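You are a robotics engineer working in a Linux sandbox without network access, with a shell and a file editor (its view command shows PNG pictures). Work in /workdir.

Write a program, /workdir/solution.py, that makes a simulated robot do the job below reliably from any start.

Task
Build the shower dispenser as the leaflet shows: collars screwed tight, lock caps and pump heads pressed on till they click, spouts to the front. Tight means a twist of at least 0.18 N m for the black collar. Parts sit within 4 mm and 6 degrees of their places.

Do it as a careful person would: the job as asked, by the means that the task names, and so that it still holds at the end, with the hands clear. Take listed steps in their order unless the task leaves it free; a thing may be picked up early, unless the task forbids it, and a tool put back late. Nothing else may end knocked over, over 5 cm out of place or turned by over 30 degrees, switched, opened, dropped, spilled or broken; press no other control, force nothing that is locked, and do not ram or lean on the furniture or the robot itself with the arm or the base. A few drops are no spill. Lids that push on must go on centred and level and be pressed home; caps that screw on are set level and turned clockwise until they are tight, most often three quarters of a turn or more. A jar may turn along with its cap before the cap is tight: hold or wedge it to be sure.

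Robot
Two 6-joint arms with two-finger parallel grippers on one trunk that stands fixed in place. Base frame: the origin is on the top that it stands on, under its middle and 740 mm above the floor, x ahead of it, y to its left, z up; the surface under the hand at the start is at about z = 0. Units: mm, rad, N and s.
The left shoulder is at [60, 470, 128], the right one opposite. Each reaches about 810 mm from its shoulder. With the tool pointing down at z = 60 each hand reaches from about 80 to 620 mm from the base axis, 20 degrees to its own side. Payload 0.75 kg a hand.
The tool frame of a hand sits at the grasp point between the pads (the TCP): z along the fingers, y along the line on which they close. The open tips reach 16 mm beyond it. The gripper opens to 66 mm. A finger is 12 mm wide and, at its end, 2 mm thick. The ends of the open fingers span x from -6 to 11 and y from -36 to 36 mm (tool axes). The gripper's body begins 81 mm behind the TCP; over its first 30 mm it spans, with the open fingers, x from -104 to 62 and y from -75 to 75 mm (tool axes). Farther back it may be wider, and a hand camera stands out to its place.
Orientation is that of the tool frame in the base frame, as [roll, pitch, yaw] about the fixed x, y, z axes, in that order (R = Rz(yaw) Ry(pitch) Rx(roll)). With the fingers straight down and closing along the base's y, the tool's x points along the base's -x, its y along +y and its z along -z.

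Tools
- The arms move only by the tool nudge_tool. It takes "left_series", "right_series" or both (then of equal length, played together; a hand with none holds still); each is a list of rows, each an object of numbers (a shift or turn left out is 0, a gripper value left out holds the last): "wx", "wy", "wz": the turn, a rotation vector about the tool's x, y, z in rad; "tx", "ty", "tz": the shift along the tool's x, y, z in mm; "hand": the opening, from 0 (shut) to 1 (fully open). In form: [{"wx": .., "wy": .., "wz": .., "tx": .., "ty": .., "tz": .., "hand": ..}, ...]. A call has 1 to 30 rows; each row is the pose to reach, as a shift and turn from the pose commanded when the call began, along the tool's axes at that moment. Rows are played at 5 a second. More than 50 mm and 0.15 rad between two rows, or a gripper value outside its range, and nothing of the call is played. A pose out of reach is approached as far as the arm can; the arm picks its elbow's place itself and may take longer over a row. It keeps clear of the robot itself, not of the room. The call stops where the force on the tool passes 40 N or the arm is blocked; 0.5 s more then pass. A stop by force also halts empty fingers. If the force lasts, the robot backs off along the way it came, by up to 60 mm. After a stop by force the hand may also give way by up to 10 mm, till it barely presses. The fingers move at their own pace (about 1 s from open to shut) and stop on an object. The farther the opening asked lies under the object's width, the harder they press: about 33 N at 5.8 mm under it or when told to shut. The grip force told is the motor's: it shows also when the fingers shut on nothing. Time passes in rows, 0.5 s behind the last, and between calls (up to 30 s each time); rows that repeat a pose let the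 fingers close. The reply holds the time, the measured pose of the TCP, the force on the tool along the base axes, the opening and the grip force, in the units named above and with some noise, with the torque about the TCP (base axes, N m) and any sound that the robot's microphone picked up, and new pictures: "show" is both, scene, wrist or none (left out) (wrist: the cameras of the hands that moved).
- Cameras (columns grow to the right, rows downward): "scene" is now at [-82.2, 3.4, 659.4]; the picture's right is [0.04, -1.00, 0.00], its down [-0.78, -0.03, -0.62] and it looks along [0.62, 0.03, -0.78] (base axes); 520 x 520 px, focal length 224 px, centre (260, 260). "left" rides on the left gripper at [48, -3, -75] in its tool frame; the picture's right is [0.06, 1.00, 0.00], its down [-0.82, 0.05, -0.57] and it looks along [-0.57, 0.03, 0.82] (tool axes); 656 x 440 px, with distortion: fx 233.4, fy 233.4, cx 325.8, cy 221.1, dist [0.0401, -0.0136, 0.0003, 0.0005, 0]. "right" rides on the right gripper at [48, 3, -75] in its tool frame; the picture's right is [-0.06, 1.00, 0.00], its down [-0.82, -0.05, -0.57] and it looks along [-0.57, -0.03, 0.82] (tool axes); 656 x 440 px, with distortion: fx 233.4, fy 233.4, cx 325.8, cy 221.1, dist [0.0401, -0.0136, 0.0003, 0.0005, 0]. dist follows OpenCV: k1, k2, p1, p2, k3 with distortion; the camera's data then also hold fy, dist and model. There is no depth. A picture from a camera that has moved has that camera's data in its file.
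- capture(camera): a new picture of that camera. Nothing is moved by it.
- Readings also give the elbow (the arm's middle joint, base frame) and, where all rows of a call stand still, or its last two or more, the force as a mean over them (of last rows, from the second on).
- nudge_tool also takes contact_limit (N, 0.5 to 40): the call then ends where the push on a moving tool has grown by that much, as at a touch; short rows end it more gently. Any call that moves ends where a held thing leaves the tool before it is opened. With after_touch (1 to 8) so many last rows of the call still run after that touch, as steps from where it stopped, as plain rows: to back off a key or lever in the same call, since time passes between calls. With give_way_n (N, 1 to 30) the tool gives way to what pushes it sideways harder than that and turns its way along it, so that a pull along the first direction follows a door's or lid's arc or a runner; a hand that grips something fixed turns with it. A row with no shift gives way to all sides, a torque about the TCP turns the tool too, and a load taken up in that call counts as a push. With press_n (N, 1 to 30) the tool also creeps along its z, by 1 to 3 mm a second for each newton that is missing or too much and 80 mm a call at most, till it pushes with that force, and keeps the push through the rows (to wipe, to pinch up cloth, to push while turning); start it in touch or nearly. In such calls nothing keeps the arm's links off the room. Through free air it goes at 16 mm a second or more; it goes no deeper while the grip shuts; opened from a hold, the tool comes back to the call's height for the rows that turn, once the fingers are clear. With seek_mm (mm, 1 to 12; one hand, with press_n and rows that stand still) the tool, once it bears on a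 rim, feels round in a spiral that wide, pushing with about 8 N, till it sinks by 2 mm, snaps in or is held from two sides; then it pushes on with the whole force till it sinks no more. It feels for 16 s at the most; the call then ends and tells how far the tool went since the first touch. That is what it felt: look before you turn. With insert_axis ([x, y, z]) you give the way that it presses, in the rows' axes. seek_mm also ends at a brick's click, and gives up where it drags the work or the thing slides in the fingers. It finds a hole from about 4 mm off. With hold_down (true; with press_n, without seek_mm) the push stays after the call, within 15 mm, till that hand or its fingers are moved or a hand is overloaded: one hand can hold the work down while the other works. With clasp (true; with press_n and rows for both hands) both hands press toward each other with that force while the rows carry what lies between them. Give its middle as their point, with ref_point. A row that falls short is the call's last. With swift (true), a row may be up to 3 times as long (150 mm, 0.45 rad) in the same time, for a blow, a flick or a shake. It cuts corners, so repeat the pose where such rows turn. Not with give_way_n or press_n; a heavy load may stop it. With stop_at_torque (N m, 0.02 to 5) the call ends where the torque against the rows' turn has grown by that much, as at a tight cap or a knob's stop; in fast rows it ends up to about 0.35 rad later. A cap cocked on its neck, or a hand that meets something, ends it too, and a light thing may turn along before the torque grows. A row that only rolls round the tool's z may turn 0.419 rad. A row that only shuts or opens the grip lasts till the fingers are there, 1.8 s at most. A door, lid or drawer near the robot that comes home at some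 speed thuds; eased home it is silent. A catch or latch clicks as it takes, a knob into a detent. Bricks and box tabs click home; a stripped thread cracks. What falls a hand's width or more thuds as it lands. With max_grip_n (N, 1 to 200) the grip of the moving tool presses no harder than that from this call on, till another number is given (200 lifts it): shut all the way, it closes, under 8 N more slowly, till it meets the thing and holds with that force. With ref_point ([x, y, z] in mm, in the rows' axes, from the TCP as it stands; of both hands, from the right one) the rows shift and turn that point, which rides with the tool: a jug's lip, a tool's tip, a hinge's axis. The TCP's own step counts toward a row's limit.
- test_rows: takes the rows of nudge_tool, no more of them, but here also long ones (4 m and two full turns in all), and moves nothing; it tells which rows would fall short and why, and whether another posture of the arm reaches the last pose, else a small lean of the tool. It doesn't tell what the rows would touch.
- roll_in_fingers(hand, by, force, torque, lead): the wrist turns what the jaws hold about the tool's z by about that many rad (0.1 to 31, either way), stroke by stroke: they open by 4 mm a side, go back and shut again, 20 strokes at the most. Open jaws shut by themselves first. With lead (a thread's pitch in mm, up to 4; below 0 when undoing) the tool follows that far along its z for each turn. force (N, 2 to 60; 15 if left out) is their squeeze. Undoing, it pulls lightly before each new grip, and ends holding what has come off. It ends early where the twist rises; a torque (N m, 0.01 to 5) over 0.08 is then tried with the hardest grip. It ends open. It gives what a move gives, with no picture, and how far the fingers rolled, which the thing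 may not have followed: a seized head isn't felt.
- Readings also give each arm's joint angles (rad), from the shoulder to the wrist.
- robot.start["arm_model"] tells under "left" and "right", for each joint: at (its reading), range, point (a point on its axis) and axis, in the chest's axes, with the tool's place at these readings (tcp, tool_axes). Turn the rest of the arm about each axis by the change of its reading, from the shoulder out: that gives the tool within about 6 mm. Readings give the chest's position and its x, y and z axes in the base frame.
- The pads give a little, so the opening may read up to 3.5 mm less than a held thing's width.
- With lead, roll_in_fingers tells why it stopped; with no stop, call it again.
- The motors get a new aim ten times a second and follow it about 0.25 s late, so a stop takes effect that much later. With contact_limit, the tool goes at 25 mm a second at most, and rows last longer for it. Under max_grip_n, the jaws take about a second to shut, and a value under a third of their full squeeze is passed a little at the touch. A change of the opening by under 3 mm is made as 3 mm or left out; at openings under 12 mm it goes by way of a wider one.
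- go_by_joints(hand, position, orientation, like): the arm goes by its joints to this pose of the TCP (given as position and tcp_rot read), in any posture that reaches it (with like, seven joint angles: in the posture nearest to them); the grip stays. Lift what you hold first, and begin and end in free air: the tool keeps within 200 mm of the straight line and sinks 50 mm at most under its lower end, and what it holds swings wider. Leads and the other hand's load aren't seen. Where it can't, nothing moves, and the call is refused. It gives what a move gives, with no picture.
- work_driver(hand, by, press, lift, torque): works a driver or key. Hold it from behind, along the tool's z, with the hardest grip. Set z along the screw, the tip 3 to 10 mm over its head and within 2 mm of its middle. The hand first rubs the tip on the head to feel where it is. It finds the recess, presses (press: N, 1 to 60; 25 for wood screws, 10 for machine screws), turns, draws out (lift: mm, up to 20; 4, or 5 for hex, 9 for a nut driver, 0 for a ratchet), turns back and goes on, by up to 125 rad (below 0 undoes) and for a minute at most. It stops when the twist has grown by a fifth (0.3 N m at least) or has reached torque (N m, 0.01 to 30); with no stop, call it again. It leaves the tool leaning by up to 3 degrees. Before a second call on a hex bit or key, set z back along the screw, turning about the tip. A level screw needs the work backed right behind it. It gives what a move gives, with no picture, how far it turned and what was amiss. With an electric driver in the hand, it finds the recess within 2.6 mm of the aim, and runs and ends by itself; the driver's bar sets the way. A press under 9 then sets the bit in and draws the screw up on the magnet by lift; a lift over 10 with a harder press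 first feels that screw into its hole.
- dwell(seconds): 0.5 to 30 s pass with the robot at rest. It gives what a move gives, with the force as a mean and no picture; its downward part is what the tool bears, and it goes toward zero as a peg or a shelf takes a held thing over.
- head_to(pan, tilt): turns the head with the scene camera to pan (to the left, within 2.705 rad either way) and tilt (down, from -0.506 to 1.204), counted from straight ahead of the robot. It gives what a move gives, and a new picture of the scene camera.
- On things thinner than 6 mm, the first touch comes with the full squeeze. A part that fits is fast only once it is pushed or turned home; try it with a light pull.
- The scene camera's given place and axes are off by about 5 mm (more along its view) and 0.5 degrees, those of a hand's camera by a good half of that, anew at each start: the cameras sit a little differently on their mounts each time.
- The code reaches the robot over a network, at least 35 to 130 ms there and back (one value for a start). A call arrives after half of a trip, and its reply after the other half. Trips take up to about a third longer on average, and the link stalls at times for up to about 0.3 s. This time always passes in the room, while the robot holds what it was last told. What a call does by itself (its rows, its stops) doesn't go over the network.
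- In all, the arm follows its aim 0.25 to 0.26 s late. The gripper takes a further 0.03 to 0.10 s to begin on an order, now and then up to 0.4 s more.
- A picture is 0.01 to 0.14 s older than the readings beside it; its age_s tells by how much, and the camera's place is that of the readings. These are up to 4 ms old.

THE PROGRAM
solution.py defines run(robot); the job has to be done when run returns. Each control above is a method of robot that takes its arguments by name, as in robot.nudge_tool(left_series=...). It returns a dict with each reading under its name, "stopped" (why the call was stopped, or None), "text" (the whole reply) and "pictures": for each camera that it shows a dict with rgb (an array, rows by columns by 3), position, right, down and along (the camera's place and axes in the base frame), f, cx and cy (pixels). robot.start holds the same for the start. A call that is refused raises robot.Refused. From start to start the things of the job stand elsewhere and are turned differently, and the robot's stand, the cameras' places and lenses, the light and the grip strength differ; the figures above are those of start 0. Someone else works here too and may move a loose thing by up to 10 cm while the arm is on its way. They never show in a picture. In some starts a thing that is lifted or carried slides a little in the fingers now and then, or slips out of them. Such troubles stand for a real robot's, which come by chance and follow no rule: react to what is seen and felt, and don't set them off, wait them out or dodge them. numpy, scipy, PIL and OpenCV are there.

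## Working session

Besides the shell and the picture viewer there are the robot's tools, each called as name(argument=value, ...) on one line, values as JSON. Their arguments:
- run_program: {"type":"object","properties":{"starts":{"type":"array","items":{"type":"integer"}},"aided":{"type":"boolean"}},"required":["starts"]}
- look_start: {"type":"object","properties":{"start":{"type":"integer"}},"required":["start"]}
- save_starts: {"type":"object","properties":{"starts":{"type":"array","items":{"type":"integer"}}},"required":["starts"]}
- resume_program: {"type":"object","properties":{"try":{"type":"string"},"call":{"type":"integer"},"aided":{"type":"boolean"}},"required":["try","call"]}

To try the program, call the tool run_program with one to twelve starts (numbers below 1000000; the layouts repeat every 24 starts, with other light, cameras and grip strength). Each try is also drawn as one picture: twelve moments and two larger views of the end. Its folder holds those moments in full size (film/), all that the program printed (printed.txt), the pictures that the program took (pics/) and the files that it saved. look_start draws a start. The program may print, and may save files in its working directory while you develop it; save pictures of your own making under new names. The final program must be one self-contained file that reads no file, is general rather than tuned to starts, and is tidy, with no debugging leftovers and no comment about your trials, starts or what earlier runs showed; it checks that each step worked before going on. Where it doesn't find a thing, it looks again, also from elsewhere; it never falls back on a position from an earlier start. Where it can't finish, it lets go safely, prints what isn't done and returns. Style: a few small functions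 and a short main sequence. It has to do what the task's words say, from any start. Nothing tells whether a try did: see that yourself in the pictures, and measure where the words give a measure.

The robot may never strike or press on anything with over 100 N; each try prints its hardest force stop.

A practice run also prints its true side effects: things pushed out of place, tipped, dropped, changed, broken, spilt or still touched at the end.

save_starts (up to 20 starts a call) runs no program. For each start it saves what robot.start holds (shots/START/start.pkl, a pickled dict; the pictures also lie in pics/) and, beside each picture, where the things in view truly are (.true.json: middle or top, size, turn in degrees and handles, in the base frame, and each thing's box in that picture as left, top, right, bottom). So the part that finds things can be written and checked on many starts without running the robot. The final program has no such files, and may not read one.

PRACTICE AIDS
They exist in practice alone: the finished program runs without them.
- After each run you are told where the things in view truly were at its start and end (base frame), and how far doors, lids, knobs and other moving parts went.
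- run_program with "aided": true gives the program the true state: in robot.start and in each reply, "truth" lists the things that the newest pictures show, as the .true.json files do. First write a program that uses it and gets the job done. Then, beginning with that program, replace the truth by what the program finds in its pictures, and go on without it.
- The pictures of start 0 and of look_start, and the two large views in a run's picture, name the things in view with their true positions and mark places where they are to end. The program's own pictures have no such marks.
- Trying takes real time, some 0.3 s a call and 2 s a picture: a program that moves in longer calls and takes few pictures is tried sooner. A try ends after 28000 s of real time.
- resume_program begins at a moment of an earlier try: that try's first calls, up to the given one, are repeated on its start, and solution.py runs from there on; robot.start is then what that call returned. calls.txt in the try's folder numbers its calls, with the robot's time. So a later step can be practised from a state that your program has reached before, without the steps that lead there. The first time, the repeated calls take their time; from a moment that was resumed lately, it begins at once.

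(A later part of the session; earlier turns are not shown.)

```bash
cd /workdir; cat src/a_geom.py src/b_vision.py src/c_arm.py
```

```text
"""Builds the shower dispenser: finds each part, fits its outline in the hand cameras, and sets it in place.

Lengths are in mm and angles in rad. A pose is a 4 x 4 matrix in the robot's base frame.
"""
import copy
import itertools
from dataclasses import dataclass, replace

import cv2
import numpy as np
from numpy.linalg import inv, norm
from scipy.optimize import least_squares
from scipy.spatial import ConvexHull
from scipy.spatial.transform import Rotation


class Trouble(Exception):
    """A step that did not work out."""


# ---------------------------------------------------------------- geometry

def frame(shift=(0, 0, 0), turn=(0, 0, 0)):
    pose = np.eye(4)
    pose[:3, :3] = cv2.Rodrigues(np.array(turn, float))[0]
    pose[:3, 3] = shift
    return pose


def upright(x, y, z=0.0, yaw=0.0):
    return frame((x, y, z), (0, 0, yaw))


def raised(pose, height):
    return upright(0, 0, height) @ pose


def twist(pose):
    """The shift and the rotation vector of a pose."""
    return np.r_[pose[:3, 3], Rotation.from_matrix(pose[:3, :3]).as_rotvec()]


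def gap(pose, goal):
    """The shift and the turn, along the base axes, that lead from a pose to the goal."""
    return np.r_[goal[:3, 3] - pose[:3, 3], twist(goal @ inv(pose))[3:]]


def shifted(pose, step):
    moved = frame(turn=step[3:]) @ pose
    moved[:3, 3] = pose[:3, 3] + step[:3]
    return moved


def yaw_of(pose):
    return np.arctan2(pose[1, 0] - pose[0, 1], pose[0, 0] + pose[1, 1])


def lean_of(pose):
    return np.arccos(np.clip(pose[2, 2], -1, 1))


def wrap(angle, period=2 * np.pi):
    return (angle + period / 2) % period - period / 2


def apply(pose, points):
    return np.asarray(points, float) @ pose[:3, :3].T + pose[:3, 3]


class Solid:
    """A convex body: corners, face planes, and edges with the normals of the two faces that meet in each.

    Lines, such as the rims of holes, are further edges that show from above. A body may be lines alone.
    """

    def __init__(self, points=(), lines=()):
        self.points, self.planes = np.reshape(points, (-1, 3)).astype(float), np.zeros((0, 4))
        self.edges, self.normals = np.zeros((0, 2), int), np.zeros((0, 2, 3))
        if len(points):
            hull = ConvexHull(self.points)
            normals = hull.equations[:, :3]
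            rows = np.array([(face[k - 1], face[k - 2], i, j) for i, face in enumerate(hull.simplices)
                             for k, j in enumerate(hull.neighbors[i]) if i < j and normals[i] @ normals[j] < 0.9999])
            self.planes, self.edges, self.normals = np.unique(hull.equations.round(5), axis=0), rows[:, :2], normals[rows[:, 2:]]
        for line in lines:
            self.edges = np.vstack([self.edges, len(self.points) + np.arange(len(line) - 1)[:, None] + (0, 1)])
            self.normals = np.vstack([self.normals, np.tile([[0, 0, 1], [0, 0, -1]], (len(line) - 1, 1, 1))])
            self.points = np.vstack([self.points, line])

    def moved(self, pose):
        other = copy.copy(self)
        other.points = apply(pose, self.points)
        other.normals = self.normals @ pose[:3, :3].T
        other.planes = self.planes @ inv(pose)
        return other

    def distance(self, points):
        return (points @ self.planes[:, :3].T + self.planes[:, 3]).max(-1)

    def hides(self, eye, points, margin=0.7):
        if not len(self.planes):
            return np.zeros(len(points), bool)
        rate = (points - eye) @ self.planes[:, :3].T + 1e-9
        meets = (margin - self.planes[:, 3] - self.planes[:, :3] @ eye) / rate
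        return np.where(rate < 0, meets, 0).max(1) < np.where(rate > 0, meets, 1).min(1).clip(max=1)


def circle(radius, z, y=0.0):
    return [(radius * np.cos(a), y + radius * np.sin(a), z) for a in np.linspace(0, 2 * np.pi, 29)]


def rounded_square(half, radius, z):
    corner = [(half - radius + radius * np.cos(a), half - radius + radius * np.sin(a), z) for a in np.linspace(0, np.pi / 2, 4)]
    return [point for k in range(4) for point in apply(upright(0, 0, 0, k * np.pi / 2), corner)]


def lathe(*profile, y=0.0, bore=None):
    """A round solid from (radius, height) pairs, with the rim of a bore in its top."""
    return Solid([p for radius, z in profile for p in circle(radius, z, y)], [circle(bore, profile[-1][1], y)] if bore else ())


def block(x, y, z, lines=()):
    return Solid(list(itertools.product(x, y, z)), lines)


def placed(solids, pose):
    return [solid.moved(pose) for solid in solids]


# ---------------------------------------------------------------- outlines in pictures

class View:
    """A picture, freed of distortion, with its camera's pose and the solids that stand in front of everything."""

    def __init__(self, picture, pose=None, hiders=()):
        self.focal, self.centre = picture["f"], np.array([picture["cx"], picture["cy"]])
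        lens = np.array([[self.focal, 0, self.centre[0]], [0, self.focal, self.centre[1]], [0, 0, 1]])
        rgb = np.asarray(picture["rgb"], np.float32)
        self.size = np.array(rgb.shape[1::-1])
        maps = cv2.initUndistortRectifyMap(lens, np.array(picture.get("dist", [0] * 5), float), None, lens,
                                           rgb.shape[1::-1], cv2.CV_32FC1)
        self.rgb = cv2.GaussianBlur(cv2.remap(rgb, *maps, cv2.INTER_CUBIC, borderMode=cv2.BORDER_REPLICATE), (0, 0), 0.6)
        self.grain = 0.6 + np.median(norm(self.rgb[2:] - self.rgb[:-2], axis=2))
        logs = np.log(self.rgb.clip(0) + 12)
        self.tones = logs[..., [1, 0, 2]] - logs[..., 1:2] * np.float32([0, 1, 1])
        if pose is None:
            axes = Rotation.from_matrix(np.array([picture[k] for k in ("right", "down", "along")]).T)
            pose = frame(picture["position"], axes.as_rotvec())
        self.picture, self.pose, self.hiders, self._ridges = picture, pose, list(hiders), None

    def project(self, points):
        seen = apply(inv(self.pose), points)
        return seen[..., :2] / np.maximum(seen[..., 2:], 1.0) * self.focal + self.centre

    def on_level(self, pixels, z):
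        """Where the rays through these pixels meet the level plane at height z."""
        flat = (np.asarray(pixels, float) - self.centre) / self.focal
        rays = np.concatenate([flat, np.ones_like(flat[..., :1])], -1) @ self.pose[:3, :3].T
        return self.pose[:3, 3] + rays * (z - self.pose[2, 3]) / np.minimum(rays[..., 2:], -1e-3)

    def inside(self, pixels, border=8):
        return ((pixels > border) & (pixels < self.size - border)).all(-1)

    def ridges(self):
        """For each of eight directions, how clearly each pixel lies on an edge that faces that way."""
        if self._ridges is None:
            dx, dy = (cv2.Sobel(self.rgb, cv2.CV_32F, *d, scale=0.25) for d in ((1, 0), (0, 1)))
            slopes = [norm(np.float32(np.cos(a)) * dx + np.float32(np.sin(a)) * dy, axis=2) for a in np.arange(8) * np.pi / 8]
            self._ridges = np.array([cv2.GaussianBlur((s - slopes[k - 4]).clip(0) / (s + np.float32(5 * self.grain)), (0, 0), 1.2)
                                     for k, s in enumerate(slopes)])
        return self._ridges


def outline(view, solids, hiders, spacing=3.0):
    """Points along the edges of the solids that the view shows, and the edges' directions."""
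    eye, found = view.pose[:3, 3], []
    for k, solid in enumerate(solids):
        a, b = solid.points[solid.edges.T]
        facing = ((eye - a)[:, None] * solid.normals).sum(2) > 0
        sharp = (solid.normals[:, 0] * solid.normals[:, 1]).sum(1) < 0.5
        shown = (facing[:, 0] != facing[:, 1]) | (facing.all(1) & sharp)
        lengths = np.minimum(norm(view.project(a) - view.project(b), axis=1), 900) * shown
        ends = np.cumsum(lengths)
        marks = np.arange(spacing / 2, ends[-1], spacing)
        i = np.searchsorted(ends, marks)
        share = (ends[i] - marks) / lengths[i]
        found.append(np.c_[a[i] + share[:, None] * (b - a)[i], (b - a)[i], np.full(len(i), k)])
    found = np.vstack(found)
    found = found[view.inside(view.project(found[:, :3])) & (apply(inv(view.pose), found[:, :3])[:, 2] > 15)]
    for k, solid in enumerate([*solids, *hiders, *view.hiders]):
        found = found[(found[:, 6] == k) | ~solid.hides(eye, found[:, :3])]
    return found[:, :3], found[:, 3:6] / norm(found[:, 3:6], axis=1, keepdims=True)


def linearise(view, points, directions, pivot):
    """Pixels and edge normals of the points, and how the pixels move as the pivot shifts and turns."""
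    pixels = view.project(points)
    along = view.project(points + 0.01 * directions) - pixels
    normals = along[:, ::-1] * (1, -1) / (norm(along, axis=1, keepdims=True) + 1e-12)
    rates = [(view.project(apply(pivot @ frame(d[:3], d[3:]) @ inv(pivot), points)) - pixels) * 1e4 for d in 1e-4 * np.eye(6)]
    return pixels, normals, np.stack(rates, -1)


def nearest_edges(view, pixels, normals, reach):
    """How far along each normal the clearest nearby edge lies, and its weight from 0 to 1."""
    steps = np.arange(-reach - 1.5, reach + 1.6, 0.5)
    profile = 0
    for aside in (-1, 0, 1):
        line = pixels[:, None] + steps[:, None] * normals[:, None] + aside * (normals[:, ::-1] * (1, -1))[:, None]
        profile += cv2.remap(view.rgb, line.astype(np.float32), None, cv2.INTER_LINEAR, borderMode=cv2.BORDER_REPLICATE) / 3
    slope, steps = norm(profile[:, 3:] - profile[:, :-3], axis=2), steps[1:-2] + 0.25
    before, here, after = slope[:, :-2], slope[:, 1:-1], slope[:, 2:]
    clear = (here / (here + 6 * view.grain)) * (here >= before) * (here > after) * (here > 1.5 * view.grain)
    pick = np.arange(len(pixels)), np.argmax(clear * np.exp(-0.5 * (steps[1:-1] / reach) ** 2), 1)
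    bend = np.minimum(before[pick] - 2 * here[pick] + after[pick], -1e-6)
    return steps[1:-1][pick[1]] + 0.25 * np.clip((before[pick] - after[pick]) / bend, -1, 1), clear[pick]


def coarse_search(view, pixels, normals, rates, spread):
    """The step within about twice the spread that lays the most of the outline on edges."""
    few = slice(None, None, 1 + len(pixels) // 200)
    pixels, rates = pixels[few], rates[few]
    facing = np.round(np.arctan2(normals[few, 1], normals[few, 0]) * 8 / np.pi).astype(int) % 8
    dice = np.random.default_rng(0)
    fine = np.minimum(spread / 2, 2 / (np.sqrt((rates ** 2).sum(1).mean(0)) + 1e-9))
    steps = dice.uniform(-2, 2, (int(np.clip(np.prod(2 * spread / fine) / 10, 400, 20000)), 6)) * spread
    for scale in (1.0, 0.5, 0.25, 0):
        at = np.rint(pixels + (steps @ rates.reshape(-1, 6).T).reshape(len(steps), -1, 2)).astype(int).clip(0, view.size - 1)
        scores = view.ridges()[facing, at[..., 1], at[..., 0]].mean(1) - 0.003 * ((steps / spread) ** 2).sum(1)
        best = steps[np.argsort(-scores)[:20]]
        steps = np.vstack([best, np.repeat(best, 30, 0) + dice.normal(size=(600, 6)) * fine * scale])
    return best[0]


class Fit:
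    """Lays solids over a view. They may shift and turn about the pivot's axes by about the given spread.

    move carries them to where they are seen; match is the share of their outline that lies on edges there.
    """

    def __init__(self, view, solids, pivot, spread, hiders=(), search=True):
        spread = np.array(spread, float)
        self.step, self.move, self.match, self.count = np.zeros(6), np.eye(4), 0.0, 0
        self.covariance = np.diag(spread ** 2)
        for reach in [0] * search + [3, 2, 1.5, 1.5]:
            points, directions = outline(view, placed(solids, self.move), hiders)
            if len(points) < 12:
                self.match = 0.0
                return
            pixels, normals, rates = linearise(view, points, directions, pivot @ frame(self.step[:3]))
            if reach:
                self.refine(*nearest_edges(view, pixels, normals, reach), (normals[..., None] * rates).sum(1), spread, reach / 3)
            else:
                self.step = coarse_search(view, pixels, normals, rates, spread)
            self.move = pivot @ frame(self.step[:3], self.step[3:]) @ inv(pivot)

    def refine(self, offsets, clear, rates, spread, scale):
        change = np.zeros(6)
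        for _ in range(5):
            misses = offsets - rates @ change
            weighted = rates.T * clear / (1 + (misses / scale) ** 2) / (2 * scale) ** 2
            self.covariance = inv(weighted @ rates + np.diag(spread ** -2))
            change = self.covariance @ (weighted @ offsets - self.step / spread ** 2)
        self.step = self.step + change
        self.match, self.count = float(np.mean((np.abs(misses) < 0.8) & (clear > 0.25))), len(offsets)


# ---------------------------------------------------------------- arms

OPEN = 66.0
REACH = 596.0
STIFFNESS = np.array([43, 265, 227, 10, 37, 10]) * 1000.0
MOUNTS = {"left": frame((47.7, -3.1, -75.3), (-0.4902, -0.4616, 1.4601)),
          "right": frame((47.7, 3.1, -75.3), (-0.4691, -0.4982, 1.5746))}
FINGER = [(-1.1, 0, 16), (8.6, 0, 16), (8.6, 2, 16), (-1.1, 2, 16), (18.6, 24.3, -34.6), (-31, 8, -62), (-31, 30, -62),
          (0, 30, -66), (19, 5.5, -34.6)]
KNUCKLE = [(x, y, z) for y in (7, 27) for x, z in ((24.5, -44), (26, -64), (-20, -64), (17, -33))]
FINGER_LINES = [[(-2.1, 0.3, 13.3), (-21.1, 5.6, -37.9)], [(0.8, 0, 16), (6.6, 0, 16)], [(9.1, 3.1, 13.5), (16.6, 19.8, -24.5)]]


def both_fingers(points, width):
    return [(np.array(points) + (0, width / 2, 0)) * (1, side, 1) for side in (1, -1)]


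def pointing(point, heading, tilt=0.0):
    """A tool pose with the fingers down, swung toward the heading by the tilt; the camera is on the near side."""
    return upright(*point, heading) @ frame(turn=(0, np.pi - tilt, 0))


class Arm:
    """One arm. Its joints are: swing, shoulder, elbow, forearm roll, wrist bend and tool roll.

    The readings are off by joint offsets and a shift, which are learnt from pictures of the dispenser's base.
    """

    def __init__(self, robot, side):
        self.robot, self.side = robot, side
        model = robot.start["arm_model"][side]
        chest = np.eye(4)
        chest[:3] = np.c_[np.transpose(robot.start["chest axes"]), robot.start["chest position"]]
        shoulder, elbow, wrist, tcp = np.array([*(model["point"][k] for k in (1, 3, 5)), model["tcp"]])
        self.root = chest @ frame(shoulder)
        self.shoulder = self.root[:3, 3]
        self.links = norm(elbow - shoulder), norm(wrist - elbow), norm(tcp - wrist)
        self.errors, self.sightings, self.mount = np.zeros(9), [], MOUNTS[side]
        self.way, self.trim = np.zeros(6), np.zeros((2, 6))
        tool = frame(tcp, Rotation.from_matrix(np.transpose(model["tool_axes"])).as_rotvec())
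        joints = self.unchain(chest @ tool)
        self.signs = np.sign((np.delete(model["axis"], 2, 0) @ chest[:3, :3].T * self.chain(joints)[1][3:].T).sum(1))
        self.zeros = joints - self.signs * np.delete(model["at"], 2)
        self.load, self.held = None, np.eye(4)
        self.read(robot.start)
        self.aim, self.lost = self.joints, True

    def chain(self, joints):
        """The tool's pose at these joint angles, and its rate of change with each."""
        pose, axes, points = self.root, [], []
        for angle, axis, length in zip(joints, (2, 1, 1, 2, 1, 2), (0, *self.links[:2], 0, self.links[2], 0)):
            axes.append(pose[:3, axis])
            points.append(pose[:3, 3])
            pose = pose @ frame(turn=angle * np.eye(3)[axis]) @ frame((0, 0, length))
        return pose, np.c_[np.cross(axes, pose[:3, 3] - np.array(points)), axes].T

    def unchain(self, pose):
        upper, fore, hand = self.links
        pose = inv(self.root) @ pose
        x, y, z = apply(pose, (0, 0, -hand))
        elbow = np.arccos(np.clip((x * x + y * y + z * z - upper ** 2 - fore ** 2) / (2 * upper * fore), -1, 1))
        shoulder = np.arctan2(np.hypot(x, y), z) - np.arctan2(fore * np.sin(elbow), upper + fore * np.cos(elbow))
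        swing = np.arctan2(y, x)
        r = inv(upright(0, 0, 0, swing) @ frame(turn=(0, shoulder + elbow, 0))) @ pose
        return np.array([swing, shoulder, elbow, np.arctan2(r[1, 2], r[0, 2]), lean_of(r), np.arctan2(r[2, 1], -r[2, 0])])

    def pose_at(self, joints, errors):
        return frame(errors[6:]) @ self.chain(joints + errors[:6])[0]

    def joints_for(self, pose):
        return self.unchain(frame(-self.errors[6:]) @ pose) - self.errors[:6]

    @property
    def pose(self):
        return self.pose_at(self.joints, self.errors)

    def span(self, pose):
        """How far the wrist is from the shoulder at this tool pose."""
        return norm(apply(pose, (0, 0, -self.links[2])) - self.shoulder - self.errors[6:])

    def within_reach(self, pose):
        """The pose, with the tool leant outward as far as the arm needs to get there."""
        axis = np.cross(pose[:3, 3] - self.shoulder, (0, 0, 1))
        for _ in range(200):
            if self.span(pose) <= REACH:
                return pose
            pose = shifted(pose, np.r_[0, 0, 0, 0.005 * axis / norm(axis)])
        raise Trouble(f"the {self.side} arm cannot reach that far")

    def read(self, reply):
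        """Takes in a reply. The joint readings are coarse, so they are refined with the pose reading."""
        joints = self.zeros + self.signs * np.delete(reply[self.side + "_joint angles"], 2)
        pose, rates = self.chain(joints)
        told = frame(reply[self.side + "_position"], Rotation.from_euler("xyz", reply[self.side + "_tcp_rot"]).as_rotvec())
        weighted = rates.T * np.repeat([1e-4, 1.0], 3)
        self.joints = joints + np.linalg.solve(weighted @ rates + np.eye(6), weighted @ gap(pose, told))
        self.width, self.reply = reply[self.side + "_width"], reply
        if self.load:
            self.load.pose = self.pose @ self.held

    def lag(self, joints, way):
        """How far the command has to lead each joint against friction and sag, as it moves the given way."""
        lever = -self.chain(joints)[1][2] / 1000
        ahead = np.array([2.8, 9.6 - 27.7 * lever[1] + 33.3 * lever[4], 1.3, 2.9, 2.1, 3.0]) / 1000 + self.trim[0]
        behind = np.array([-2.8, 3.7 - 102 * lever[1] + 66.5 * lever[4], -13.5, -2.9, -4.4 - 19.5 * lever[4], -3.0]) / 1000 + self.trim[1]
        return (ahead * (1 + way) + behind * (1 - way)) / 2

    def rows(self, aims):
        """Rows that lead through the commanded joint angles, each within the limits of a step."""
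        path, last = [], self.aim
        for aim in aims:
            step = gap(self.chain(last)[0], self.chain(aim)[0])
            count = int(max(norm(step[:3]) / 42, norm(step[3:]) / 0.13)) + 1
            path += [last + (aim - last) * (k + 1) / count for k in range(count)]
            last = aim
        return path

    def play(self, aims, opening=None, **limits):
        """Sends commanded joint angles to the arm; tells whether it got through them all."""
        path = self.rows(aims)
        for first in range(0, len(path), 30):
            origin, part = inv(self.chain(self.aim)[0]), path[first:first + 30]
            series = [dict(zip(("tx", "ty", "tz", "wx", "wy", "wz"), twist(origin @ self.chain(aim)[0]).tolist())) for aim in part]
            for row in series if opening is not None else ():
                row["hand"] = min(1.0, opening / OPEN)
            self.read(self.robot.nudge_tool(**{self.side + "_series": series}, **limits))
            self.aim = part[-1]
            if self.reply["stopped"] or "out of reach" in self.reply["text"]:
                self.aim, self.lost = self.joints, True
                if self.load and self.width < self.load.kind.width - 6:
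                    raise Trouble(f"the {self.load.kind.name} slipped out of the fingers")
                return False
        return True

    def follow(self, path, push=0.0, free=True, **options):
        """Goes through joint angles, bearing down with the push (N). In free air the lag's trim is learnt."""
        last, aims, self.way = self.joints, [], np.zeros(6)
        for joints in path:
            self.way = np.clip(self.way + (joints - last) / 0.0015, -1, 1)
            aims.append(joints + self.lag(joints, self.way) - push * self.chain(joints)[1][2] / STIFFNESS)
            last = joints
        done = self.play(aims, **options)
        if done and free and not self.lost:
            driven = np.array([self.way == 1, self.way == -1])
            self.trim += driven * (0.4 * np.clip(last - self.joints, -0.005, 0.005) - 0.25 * self.trim)
        return done

    def path(self, start, goal, pace=35.0):
        """Joint angles along a straight way, at most pace mm apart, easing in and out while the wrist turns evenly."""
        ends = np.array([self.joints_for(start), self.joints_for(goal)])
        length = max(norm(gap(start, goal)[:3]) / pace, np.abs(ends[1] - ends[0]).max() / 0.13)
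        path = []
        for time in np.linspace(0, 1, int(1.5 * length) + 4)[1:]:
            share = time * time * (3 - 2 * time)
            pose = self.pose_at((1 - share, share) @ ends, self.errors)
            point = (1 - share) * start[:3, 3] + share * goal[:3, 3]
            swings = [np.arctan2(*(p - self.shoulder)[1::-1]) for p in (pose[:3, 3], point)]
            path.append(self.joints_for(self.within_reach(shifted(pose, np.r_[point - pose[:3, 3], 0, 0, swings[1] - swings[0]]))))
        return path

    def plumb(self, start, rise, pace=8.0):
        """Joint angles along a way straight up or down."""
        times = np.linspace(0, 1, int(1.5 * abs(rise) / pace) + 3)[1:]
        return [self.joints_for(self.within_reach(raised(start, rise * t * t * (3 - 2 * t)))) for t in times]

    def rates(self, point):
        """How a point of the tool shifts, and the tool turns, with each joint."""
        pose, rates = self.chain(self.joints + self.errors[:6])
        return np.vstack([rates[:3] + np.cross(rates[3:].T, pose[:3, :3] @ point).T, rates[3:]])

    def dip(self, depth, point):
        """Joint angles that lower a point of the tool without the elbow, whose jerks would throw it sideways."""
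        step, moving = np.zeros(6), [1, 3, 4, 5]
        step[moving] = np.linalg.solve(self.rates(point)[np.ix_([0, 1, 2, 5], moving)], (0, 0, -depth, 0))
        return [self.joints + share * step for share in np.linspace(0, 1, 8)[1:]]

    def go(self, path):
        """A move through free air."""
        if not self.follow(path):
            raise Trouble(f"the {self.side} arm was stopped: {self.reply['stopped']}")

    def settle(self, goal, point=(0, 0, 0), within=0.5, turn=0.01, tries=4):
        """Brings a point of the tool to where the goal has it; the light wrist joints take the finest steps."""
        goal = self.within_reach(goal)
        for _ in range(tries):
            miss = gap(self.pose @ frame(point), goal @ frame(point))
            if norm(miss[:2]) < within and abs(miss[2]) < 3 * within and norm(miss[3:]) < turn:
                return
            step = self.joints_for(goal) - self.joints
            if np.abs(step).max() < 0.03:
                weights = np.array([1, 1, 0.33, *[within / turn] * 3])
                used = (np.abs(step) > 0.0035) | (np.arange(6) > 2)
                step = np.linalg.lstsq(weights[:, None] * self.rates(point) * used, weights * miss, rcond=None)[0]
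            self.follow([self.joints + share * step for share in (0.5, 0.85, 1)])

    def regain(self):
        """Tells the arm its command afresh, in free air, after a call that left it unknown."""
        if self.lost:
            aim = self.joints + self.lag(self.joints, self.way)
            pose = self.chain(aim)[0]
            self.read(self.robot.go_by_joints(hand=self.side, position=pose[:3, 3].tolist(), like=self.reply[self.side + "_joint angles"],
                                              orientation=Rotation.from_matrix(pose[:3, :3]).as_euler("xyz").tolist()))
            self.aim, self.lost = aim, False

    def grip(self, opening):
        self.play([self.aim], opening)

    def view(self, picture, joints):
        tool = self.pose_at(joints, self.errors)
        fingers = [Solid(points) for piece in (FINGER, KNUCKLE) for points in both_fingers(piece, self.width)]
        return View(picture, tool @ self.mount, placed(fingers, tool))

    def look(self):
        self.play([self.aim], show="wrist")
        return self.view(self.reply["pictures"][self.side], self.joints)

    def find_mount(self, pictures):
        """Fixes the camera's place on the hand from the open fingers' edges in these pictures."""
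        lines = [Solid(lines=both_fingers(line, self.width)) for line in FINGER_LINES]
        drawn = MOUNTS[self.side]
        fits = [Fit(View(picture, drawn), lines, drawn, (4, 4, 4, 0.003, 0.003, 0.003)) for picture in pictures]
        step = np.median([fit.step for fit in fits if fit.match > 0.6] or [np.zeros(6)], axis=0)
        self.mount = drawn @ inv(frame(step[:3], step[3:]))

    def learn(self, joints, view, fit, pivot):
        """Refines the joint offsets with a view, taken at these joints, in which the base was fitted about the pivot."""
        noise = fit.covariance + np.diag(np.array([0.6, 0.6, 0.6, 0.003, 0.003, 0.003]) ** 2)
        self.sightings.append((joints, inv(pivot) @ fit.move @ pivot, inv(pivot) @ view.pose, pivot, inv(np.linalg.cholesky(noise))))
        self.calibrate()

    def calibrate(self):
        spread = np.array([0.04, 0.03, 0.03, 0.03, 0.04, 0.04, 12, 12, 5])

        def misses(errors):
            seen = [weights @ twist(inv(pivot) @ self.pose_at(joints, errors) @ self.mount @ inv(camera) @ move)
                    for joints, move, camera, pivot, weights in self.sightings]
            return np.r_[np.ravel(seen), errors / spread]

        self.errors = least_squares(misses, self.errors, loss="soft_l1", x_scale=spread).x
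```

```bash
cd /workdir; cat src/d_parts.py src/e_find.py src/f_plan.py src/g_bench.py
```

```text
# ---------------------------------------------------------------- the things and their shapes

@dataclass(eq=False)
class Kind:
    """A shape, with its origin in the middle of the face that it stands on, and how it is found and handled."""
    name: str
    solids: list                    # the first is its main body
    tone: tuple                     # against the table, as logarithms: brightness, red over green, blue over green
    period: float = 0.0             # the least turn after which it looks the same; 0 if it is round
    shade: float = 0.35             # how much its brightness counts
    bare: float = 1.0               # how much of the table around it is bare
    rest: float = 0.0               # how high its origin lies where it is laid out
    stand: tuple = ()               # the solids that it lies on there
    tries: tuple = ((0, 0, 0),)     # x, y and yaw, from a rough pose, at which its outline is tried
    tips: tuple = (0, 0, 4)         # where the fingers take it: between them, and at the height of their tips
    width: float = 0.0              # across the grip
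    room: float = 6.0               # between it and each open finger
    headings: tuple = tuple(range(0, 360, 15))      # of its grips, in degrees
    tilts: tuple = (-12, 0, 12, 24, 35)
    stages: tuple = ()              # x and z, from its place, at which it is lined up on the way in
    snap: bool = False              # whether it has to be pressed home with force

    @property
    def opening(self):
        return self.width + 2 * self.room

    @property
    def lift(self):
        return self.stages[0][1]

    @property
    def top(self):
        return max(solid.points[:, 2].max() for solid in self.solids)


@dataclass(eq=False)
class Thing:
    kind: Kind
    pose: np.ndarray
    source: np.ndarray = None       # where it was last picked up
    sure: bool = False              # whether a hand's camera has seen it there

    @property
    def solids(self):
        return placed(self.kind.solids, self.pose)


POCKETS = {"green": 80.0, "orange": 0.0, "purple": -80.0}
TONES = {"green": (-0.42, -0.58, -0.34), "orange": (-0.55, 0.52, -0.86), "purple": (-0.92, 0.3, 0.63)}
POSTS = (128.0, -128.0)
HANGERS = (56.0, 0.0, -56.0)
TURNS = [(0, 0, k * np.pi / 8) for k in range(16)]

POCKET = [block((-30.1, 30.1), (-30.1, 30.1), (5.5, 33.3)), block((-41.6, -38.6), (-29.8, 29.8), (5.5, 14.7)),
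          *(block((-41.6, -30), (side * 26.8, side * 29.8), (5.5, 23.1)) for side in (1, -1)),
          *(block((-41.6, -38.8), (side * 22.7, side * 27.3), (14.2, 23.1)) for side in (1, -1))]
POST = [lathe((7.9, 5.5), (7.9, 87.7)), lathe((4, 87), (4, 104), (2, 106))]

BASE = Kind("base", [Solid([(x, side * y, z) for side in (1, -1) for xs, y, z in
                            (((-53.7, 45), 150, -2.4), ((-53.7, 45), 150, 5.6), ((-53, 44.3), 149.3, 6.8)) for x in xs]),
                     *(solid for y in POCKETS.values() for solid in placed(POCKET, upright(0, y))),
                     *(solid for y in POSTS for solid in placed(POST, upright(0, y)))], (-1.5, -0.08, 0.15), 2 * np.pi)
LEAFLET = Kind("leaflet", [block((0, 1), (-215, 215), (0, 305)).moved(frame(turn=(0, 0.53, 0)))], (0.05, -0.03, 0.13), 2 * np.pi,
               shade=0.15, bare=0.3, tries=[(x, y, 0) for x in (-40, 0, 40) for y in (-50, 0, 50)])
RACK = Kind("pump rack", [block((-21.7, 21.7), (-84.5, 84.5), (0, 100.5))], (-0.36, 0.19, -0.35), np.pi)
BOTTLES = {colour: Kind(colour + " bottle",
                        [Solid(rounded_square(25.1, 5.6, 0) + rounded_square(25.1, 5.6, 77.7) + rounded_square(21.4, 3.6, 81.4)),
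                         lathe((12, 81), (12, 105), (11, 106), bore=8.4)],
                        tone, np.pi / 2, bare=0.3, tries=TURNS[:4], tips=(0, 0, 86), width=24, room=8, stages=((0, 32),))
           for colour, tone in TONES.items()}
PLATES = {colour: Kind(colour + " name plate", [block((-3.5, 3.5), (-26, 26), (0, 36))], tone, 2 * np.pi, bare=0.1, rest=4,
                       stand=[block((-14, 14), (-34, 34), (-4, 10))], tips=(-2.5, 0, 26), width=52, room=2.2, headings=(0,),
                       tilts=(26, 33), stages=((-1.5, 32), (0.2, 21))) for colour, tone in TONES.items()}
BAR = Kind("lock bar", [block((-21, 21), (-142, 142), (0, 8), [*(circle(13.6, 8, y) for y in POCKETS.values()),
                                                              *(circle(4.6, 8, y) for y in POSTS)])],
           (-0.27, -0.01, 0.06), np.pi, shade=0.2, rest=12, stand=[block((-30, 30), (y - 7, y + 7), (-12, 0)) for y in (35, -35)],
           tries=[(0, y, 0) for y in (-70, -35, 0, 35, 70)], tips=(0, 0, 0.5), width=42, room=4, headings=(90, 270), stages=((0, 30),))
CAP = Kind("lock cap", [lathe((8.9, 0), (8.9, 16.1), (6, 18))], (-1.0, 0.8, -0.16), tips=(0, 0, 3), width=18, stages=((0, 14),), snap=True)
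PUMP = Kind("pump", [lathe((6.8, 1), (6.8, 23.6)), lathe((12, 0), (12, 1.3)), lathe((3.6, 23), (3.6, 31.8), (2.6, 32.8)),
                     lathe((3, -35.5), (7.4, -28.7), (7.4, 0.5)), lathe((3, -92), (3, -35))], (0.0, -0.03, 0.13), rest=100.2,
            tips=(0, 0, 4), width=13.6, tilts=(0, 12, 24, 35, 43, 50), stages=((0, 100), (0, 38)))
COLLAR = Kind("collar", [lathe((16.2, 0), (16.8, 15.8), (16.1, 18), bore=8)], (-1.35, 0, 0.07), tips=(0, 0, 2.5), width=32, room=5,
              stages=((0, 44), (0, 18), (0, 11)))
HEAD = Kind("pump head", [lathe((9.6, 0), (10.3, 5.4), (10.3, 17), (6, 20.3), (1, 21)),
                          lathe((2.4, 10), (2.4, 32.6)).moved(frame((0, 0, 14), (0, -np.pi / 2, 0)))], (-0.45, 0.02, 0), 2 * np.pi,
            tries=TURNS, tips=(0, 0, 5), width=20.6, headings=(0, 18, -18, 180, 162, -162), stages=((0, 13),), snap=True)


# ---------------------------------------------------------------- finding things in a view

TABLE = ((0, 620), (-640, 640))


def likeness(contrast, kind):
    """How well colour contrasts agree with the kind's, from 0 to 1."""
    weights = np.float32([kind.shade, 1, 1])
    contrast, tone = contrast * weights, np.float32(kind.tone) * weights
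    amount = np.maximum(contrast @ tone / (tone @ tone), 1e-3)
    aside = norm(contrast - amount[..., None] * tone, axis=-1) / (0.04 + 0.3 * norm(contrast, axis=-1))
    return np.exp(-aside ** 2 - 1.5 * np.log(amount) ** 2)


def grid(area, step):
    return np.array([(x, y, 0) for x in np.arange(*area[0], step) for y in np.arange(*area[1], step)])


def tones_at(view, pixels):
    """The colours at these pixels against the table's."""
    def pick(at):
        at = np.rint(at).clip(0, view.size - 1).astype(int)
        return view.tones[at[..., 1], at[..., 0]]

    table = view.project(grid(((50, 520), (-560, 560)), 16))
    table = pick(table[view.inside(table)])
    return pick(pixels) - np.median(table[table[:, 0] >= np.percentile(table[:, 0], 40)], axis=0)


def colour_scores(view, kind, pose, shifts):
    """How clearly a patch of the kind's colour and size shows on the table at the pose, for each of the shifts."""
    low, high = kind.solids[0].points.min(0), kind.solids[0].points.max(0)
    spokes = np.vstack([np.diag(high - low) * side for side in (0.46, -0.46)])
    ends = view.project(shifts[:, None] + apply(pose, (low + high) / 2 + spokes))
    middle = ends.mean(1, keepdims=True)
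    ellipse = np.linalg.cholesky((ends - middle).transpose(0, 2, 1) @ (ends - middle) / 2 + 0.5 * np.eye(2))
    pattern = np.array(circle(0.45, 0)[:-1:4] + circle(0.85, 0)[:-1:2] + circle(1.8, 0)[:-1])[:, :2]
    tones = tones_at(view, middle + pattern @ ellipse.transpose(0, 2, 1))
    bare = (norm(tones[:, 21:, 1:], axis=2) < 0.075) & (tones[:, 21:, 0] > -0.6)
    tones[..., 0] -= (tones[:, 21:, 0] * bare).sum(1, keepdims=True) / (bare.sum(1, keepdims=True) + 1e-3)
    like = likeness(tones, kind)
    return (like[:, :21].mean(1) - like[:, 21:].mean(1)) * np.minimum(1, bare.mean(1) / kind.bare) * view.inside(middle[:, 0])


def proposals(view, kind, area, known, count):
    """The poses within the area that look most like the kind by colour, and are not behind known solids."""
    body = kind.solids[0].points
    short, long = np.sort(np.ptp(body, axis=0)[:2])
    shifts = grid(area, np.clip(short / 5, 3.5, 15))
    yaws = np.radians(range(-30, 31, 10)) if long > 1.5 * short else [0.0]
    scores = np.array([colour_scores(view, kind, upright(0, 0, kind.rest, yaw), shifts) for yaw in yaws])
    best, found = scores.max(0), []
    while len(found) < count and best.max() > 0.04:
        i = best.argmax()
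        pose = upright(*shifts[i, :2], kind.rest, yaws[scores[:, i].argmax()])
        if not any(solid.hides(view.pose[:3, 3], apply(pose, [body.mean(0)]))[0] for solid in [*known, *view.hiders]):
            found.append(pose)
        best[norm(shifts - shifts[i], axis=1) < np.clip(short, 20, 50)] = 0
    return found


def fit_standing(view, kind, pose, known, slack):
    """The best fit of a thing that stands within about the slack of the pose, however it is turned."""
    spread = (slack, slack, 0.7, 0.003, 0.003, 0.11 * bool(kind.period) + 1e-4)
    starts = [pose @ upright(x, y, 0, yaw) for x, y, yaw in kind.tries]
    fits = [(Fit(view, placed(kind.solids, start), start, spread, known), start) for start in starts]
    fit, start = max(fits, key=lambda pair: pair[0].match)
    start = fit.move @ start
    fit = Fit(view, placed(kind.solids, start), start, np.multiply(spread, (0.4, 0.4, 1, 1, 1, 0.4)), known)
    return fit.match * fit.count / (fit.count + 12), fit.move @ start


def spot(view, kind, known, guess=None):
    """The likeliest pose of such a thing, near the guess if there is one, and how well its outline matches there."""
    size = np.ptp(kind.solids[0].points, axis=0).max()
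    area = TABLE if guess is None else guess[:2, 3:] + (-125, 125)
    found = [(0.0, 0.0, None)]
    for pose in proposals(view, kind, area, known, 6 if guess is None else 3) + [guess] * (guess is not None):
        match, pose = fit_standing(view, kind, pose, known, np.clip(size / 12, 3 if guess is None else 5, 20))
        colour = colour_scores(view, kind, pose, np.zeros((1, 3)))[0]
        if colour > 0.05 or norm(kind.tone[1:]) < 0.3:
            far = 0 if guess is None else norm(gap(guess, pose)[:2]) / 120
            found.append((np.sqrt(max(colour, 0) + 0.1) * (0.15 + match ** 2) / (1 + far ** 2), match, pose))
    return max(found, key=lambda entry: entry[0])[1:]


# ---------------------------------------------------------------- choosing grips

HOVER = 45.0
ROBOT = [lathe((50, 0), (50, 12)), lathe((25, 0), (25, 500)).moved(frame(turn=(0, -0.25, 0))),
         *(lathe(*profile, y=y).moved(frame((60, 0, 0))) for y in (470, -470)
           for profile in (((100, 0), (100, 20)), ((55, 0), (55, 150))))]
HAND_BOXES = [((-33, 33), (-75, 75), (-81,)), ((-33, 33), (-75, 75), (-120,)), ((44, 68), (-22, 22), (-74, -100)),
              ((-115, -40), (-30, 30), (-95, -147))]
HAND = np.array([(x, y, z) for xs, ys, zs in HAND_BOXES for z in zs
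                 for x in np.linspace(*xs, 1 + int(np.ptp(xs) / 10)) for y in np.linspace(*ys, 1 + int(np.ptp(ys) / 10))])


def dots(solids):
    """Points along the edges of solids, a few mm apart."""
    ends = [solid.points[edge] for solid in solids for edge in solid.edges]
    return np.unique(np.vstack([np.linspace(a, b, 2 + int(norm(b - a) / 6)) for a, b in ends]).round(), axis=0)


FINGER_DOTS = dots([Solid(FINGER), Solid(KNUCKLE)])


def clearances(arm, tool, opening, obstacles, load=np.zeros((0, 3))):
    """How far the hand, the forearm and the points of a load stay from the table and from each obstacle."""
    swing, shoulder = arm.joints_for(tool)[:2]
    elbow = apply(arm.root @ frame(turn=(0, 0, swing)) @ frame(turn=(0, shoulder, 0)), (0, 0, arm.links[0]))
    limb = np.linspace(apply(tool, (0, 0, -arm.links[2])), elbow, 10)
    fine = apply(tool, np.vstack([*both_fingers(FINGER_DOTS, opening), load]))
    points = np.vstack([fine, apply(tool, HAND), limb])
    padding = np.repeat([0, 4, 45], [len(fine), len(HAND), len(limb)])
    return np.array([(points[:, 2] - padding).min(), *((solid.distance(points) - padding).min() for solid in obstacles)])


def strain(arm, tool):
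    """How awkward the arm's posture is at a tool pose; infinite where it cannot be taken."""
    _, _, elbow, forearm, bend, roll = arm.joints_for(tool)
    if arm.span(tool) > REACH or elbow > 2.8 or not 0.2 < bend < 2.05 or abs(forearm) > 1.3 or abs(roll) > 2.3:
        return np.inf
    return 0.3 * roll ** 2 + 0.5 * forearm ** 2 + (max(arm.span(tool) - 565, 0) / 25) ** 2 + (max(0.45 - bend, 0) / 0.2) ** 2


def crowding(arm, tool, opening, obstacles):
    """How cramped the hand is at a tool pose; infinite where it would touch something."""
    gaps = clearances(arm, tool, opening, obstacles)
    return np.inf if gaps.min() < 0.3 else np.sum((np.maximum(12 - gaps[1:], 0) / 6) ** 2)


def grip_on(kind, heading, tilt):
    """The tool's pose in a part's own frame, for a heading and a tilt in degrees."""
    tool = pointing(kind.tips, np.radians(heading), np.radians(tilt)) @ frame((-2.5 if tilt else 0, 0, -9))
    return raised(tool, kind.tips[2] - apply(tool, FINGER)[:, 2].min())


@dataclass
class Plan:
    cost: float
    arm: Arm
    grip: np.ndarray        # the tool in the part's frame
    spin: np.ndarray        # the turn of the part at its goal that leaves it looking the same


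def best_plan(arms, kind, start, goal, obstacles, tilts=None):
    """The easiest way for one arm to take a part from the start to the goal, or None."""
    known = {}

    def cached(rate, arm, tool, *more):
        key = rate, arm.side, (tool.round(2) + 0).tobytes()
        if key not in known:
            known[key] = rate(arm, tool, *more)
        return known[key]

    def posture(arm, tool):
        return strain(arm, tool) + strain(arm, raised(tool, kind.lift))

    spins = [upright(0, 0, 0, yaw) for yaw in np.arange(0, 6.28, kind.period or np.pi / 12)]
    plans = []
    for arm, tilt, heading in itertools.product(arms, tilts or kind.tilts, kind.headings):
        grip = grip_on(kind, heading, tilt)
        cost = cached(posture, arm, start @ grip) + (tilt / 20) ** 2
        plans += [Plan(cost + cached(posture, arm, goal @ spin @ grip), arm, grip, spin) for spin in spins if cost < np.inf]
    best = Plan(np.inf, None, None, None)
    for plan in sorted(plans, key=lambda plan: plan.cost):
        if plan.cost >= best.cost:
            break
        plan.cost += sum(cached(crowding, plan.arm, pose @ plan.grip, kind.opening, obstacles) for pose in (start, goal @ plan.spin))
        best = min(best, plan, key=lambda plan: plan.cost)
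    return best if best.arm else None


# ---------------------------------------------------------------- the bench: what is where, and getting about

LAID_OUT = [*BOTTLES.values(), RACK, LEAFLET, BAR, *PLATES.values(), *[CAP] * 2, *[COLLAR] * 3, *[HEAD] * 3]
PANS = (0.0, 0.4, -0.4)
BASE_VIEWS = ((0, 25, 150, 200), (40, 15, 110, 190), (-35, 40, 200, 190), (0, 5, 60, 185), (70, 20, 120, 185), (0, 45, 260, 230),
              (20, 35, 170, 210), (-20, 20, 110, 200))


class Bench:
    """The robot's two arms and all that it knows of the things before it."""

    def __init__(self, robot):
        self.robot, self.arms = robot, [Arm(robot, side) for side in ("left", "right")]
        self.built, self.fixed, self.loose = [], [], []
        self.stands, self.mistaken, self.surveys = {}, [], 0

    def solids(self, without=None, sure=False):
        things = [thing for thing in self.built + self.fixed + [thing for thing in self.loose if thing.sure or not sure] if thing is not without]
        return ROBOT + [solid for thing in things for solid in thing.solids] + sum(self.stands.values(), [])

    def travel(self, arm, goal):
        """Goes up, across and down to the goal, no higher than it takes for the hand and its load to clear everything."""
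        goal, obstacles = arm.within_reach(goal), self.solids(arm.load)
        points = dots(placed(arm.load.kind.solids, arm.held)) if arm.load else np.zeros((0, 3))
        for height in max(arm.pose[2, 3], goal[2, 3]) + np.arange(0, 220, 15):
            start, end = (arm.within_reach(raised(pose, height - pose[2, 3])) for pose in (arm.pose, goal))
            across = arm.path(start, end)
            if all(clearances(arm, arm.pose_at(joints, arm.errors), arm.width, obstacles, points).min() > 14 for joints in across):
                up = arm.path(arm.pose, start, 20) if height > arm.pose[2, 3] + 1 else []
                down = arm.path(end, goal, 15) if height > goal[2, 3] + 1 else []
                return arm.go(up + across + down)
        raise Trouble(f"no clear way for the {arm.side} arm")

    def park(self, but=None):
        """Takes the arms to the sides of the table, out of each other's way and out of the head's view."""
        for arm in self.arms:
            side = np.sign(arm.shoulder[1])
            rest = pointing(arm.shoulder + (260, 40 * side, 130), 0.15 * side)
            if arm is not but and norm(gap(arm.pose, rest)[:3]) > 40:
                arm.regain()
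                self.travel(arm, rest)

    def register(self, view):
        """The move that carries the built-up dispenser to where a hand's view shows it."""
        solids = [solid for thing in self.built for solid in thing.solids]
        hiders = [solid for thing in self.loose for solid in thing.solids]
        for scale in (1, 3):
            fit = Fit(view, solids, view.pose, scale * np.array([2, 2, 2, 0.008, 0.008, 0.008]), hiders)
            if fit.match > 0.5:
                return fit.move
        raise Trouble("the dispenser is not seen where it should be")

    def survey(self):
        """Looks over the table with the head, each time from another side, and notes where everything stands."""
        self.park()
        view = View(self.robot.head_to(pan=PANS[self.surveys % len(PANS)], tilt=1.0)["pictures"]["scene"])
        self.surveys += 1
        if not self.built:
            match, pose = spot(view, BASE, ROBOT)
            if match < 0.4:
                raise Trouble("the dispenser's base is not found")
            self.built.append(Thing(BASE, upright(*pose[:2, 3], 0, yaw_of(pose))))
        base = self.built[0]
        fit = Fit(view, base.solids, base.pose, (5, 5, 8, 0.003, 0.003, 0.015), [s for t in self.built[1:] for s in t.solids])
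        view.pose = inv(fit.move) @ view.pose
        self.loose = [thing for thing in self.loose if thing.kind is PUMP]
        for kind in LAID_OUT:
            if sum(thing.kind is kind for thing in self.built + self.fixed + self.loose) < LAID_OUT.count(kind):
                match, pose = spot(view, kind, self.solids() + self.mistaken)
                if pose is not None:
                    self.note(Thing(kind, pose))

    def note(self, thing):
        (self.fixed if thing.kind in (RACK, LEAFLET) else self.loose).append(thing)
        if thing.kind is RACK:
            self.loose += [Thing(PUMP, thing.pose @ upright(0, y, PUMP.rest)) for y in HANGERS]

    def calibrate(self, arm):
        """Learns the camera's place on the hand and the arm's offsets, from views of the base."""
        base, seen = self.built[0], []
        bearing = np.arctan2(*(base.pose[:3, 3] - arm.shoulder)[1::-1])
        self.park(but=arm)
        for swing, tilt, back, height in BASE_VIEWS:
            heading = bearing - np.sign(bearing) * np.radians(swing)
            point = apply(upright(*base.pose[:2, 3], 0, heading), (-back, 0, height))
            tool = arm.within_reach(pointing(point, heading, np.radians(tilt)))
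            if len(seen) < 6 and strain(arm, tool) < np.inf and clearances(arm, tool, OPEN, self.solids()).min() > 25:
                self.travel(arm, tool)
                seen.append((arm.look().picture, arm.joints))
        arm.find_mount([picture for picture, _ in seen])
        hiders = [solid for thing in self.loose for solid in thing.solids]
        for picture, joints in seen + seen:
            if not any(joints is sighting[0] for sighting in arm.sightings):
                view = arm.view(picture, joints)
                pivot = frame(arm.pose_at(joints, arm.errors)[:3, 3])
                fit = Fit(view, base.solids, pivot, np.repeat((5, 0.02) if arm.sightings else (8, 0.05), 3), hiders)
                if fit.match > 0.6:
                    arm.learn(joints, view, fit, pivot)
        if len(arm.sightings) < 3:
            raise Trouble(f"the {arm.side} hand's camera does not find the base")

    def locate(self, view, part):
        """Updates a loose part and its neighbours from a hand's view."""
        match, pose = spot(view, part.kind, self.solids(part) + placed(part.kind.stand, part.pose), part.pose)
        if match < 0.4:
            self.mistaken += placed([lathe((20, 0), (20, 20))], part.pose)
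            self.loose.remove(part)
            raise Trouble(f"the {part.kind.name} is not where it was seen")
        part.pose, part.sure = pose, True
        for other in self.loose + self.fixed:
            if other is not part and norm(gap(other.pose, pose)[:2]) < 130:
                match, better = spot(view, other.kind, self.solids(other) + placed(other.kind.stand, other.pose), other.pose)
                if match > 0.55:
                    other.pose, other.sure = better, True

    def free_spots(self):
        """Bare places on the table that both arms reach, the roomiest first."""
        spots = grid(((110, 300), (-140, 141)), 20) + (0, 0, 5)
        room = np.min([solid.distance(spots) for solid in self.solids()], axis=0)
        ranks = np.argsort(norm(spots - (200, 0, 0), axis=1) / 10 - np.minimum(room, 70))
        return [spots[i, :2] for i in ranks[:12] if room[i] > 38]
```

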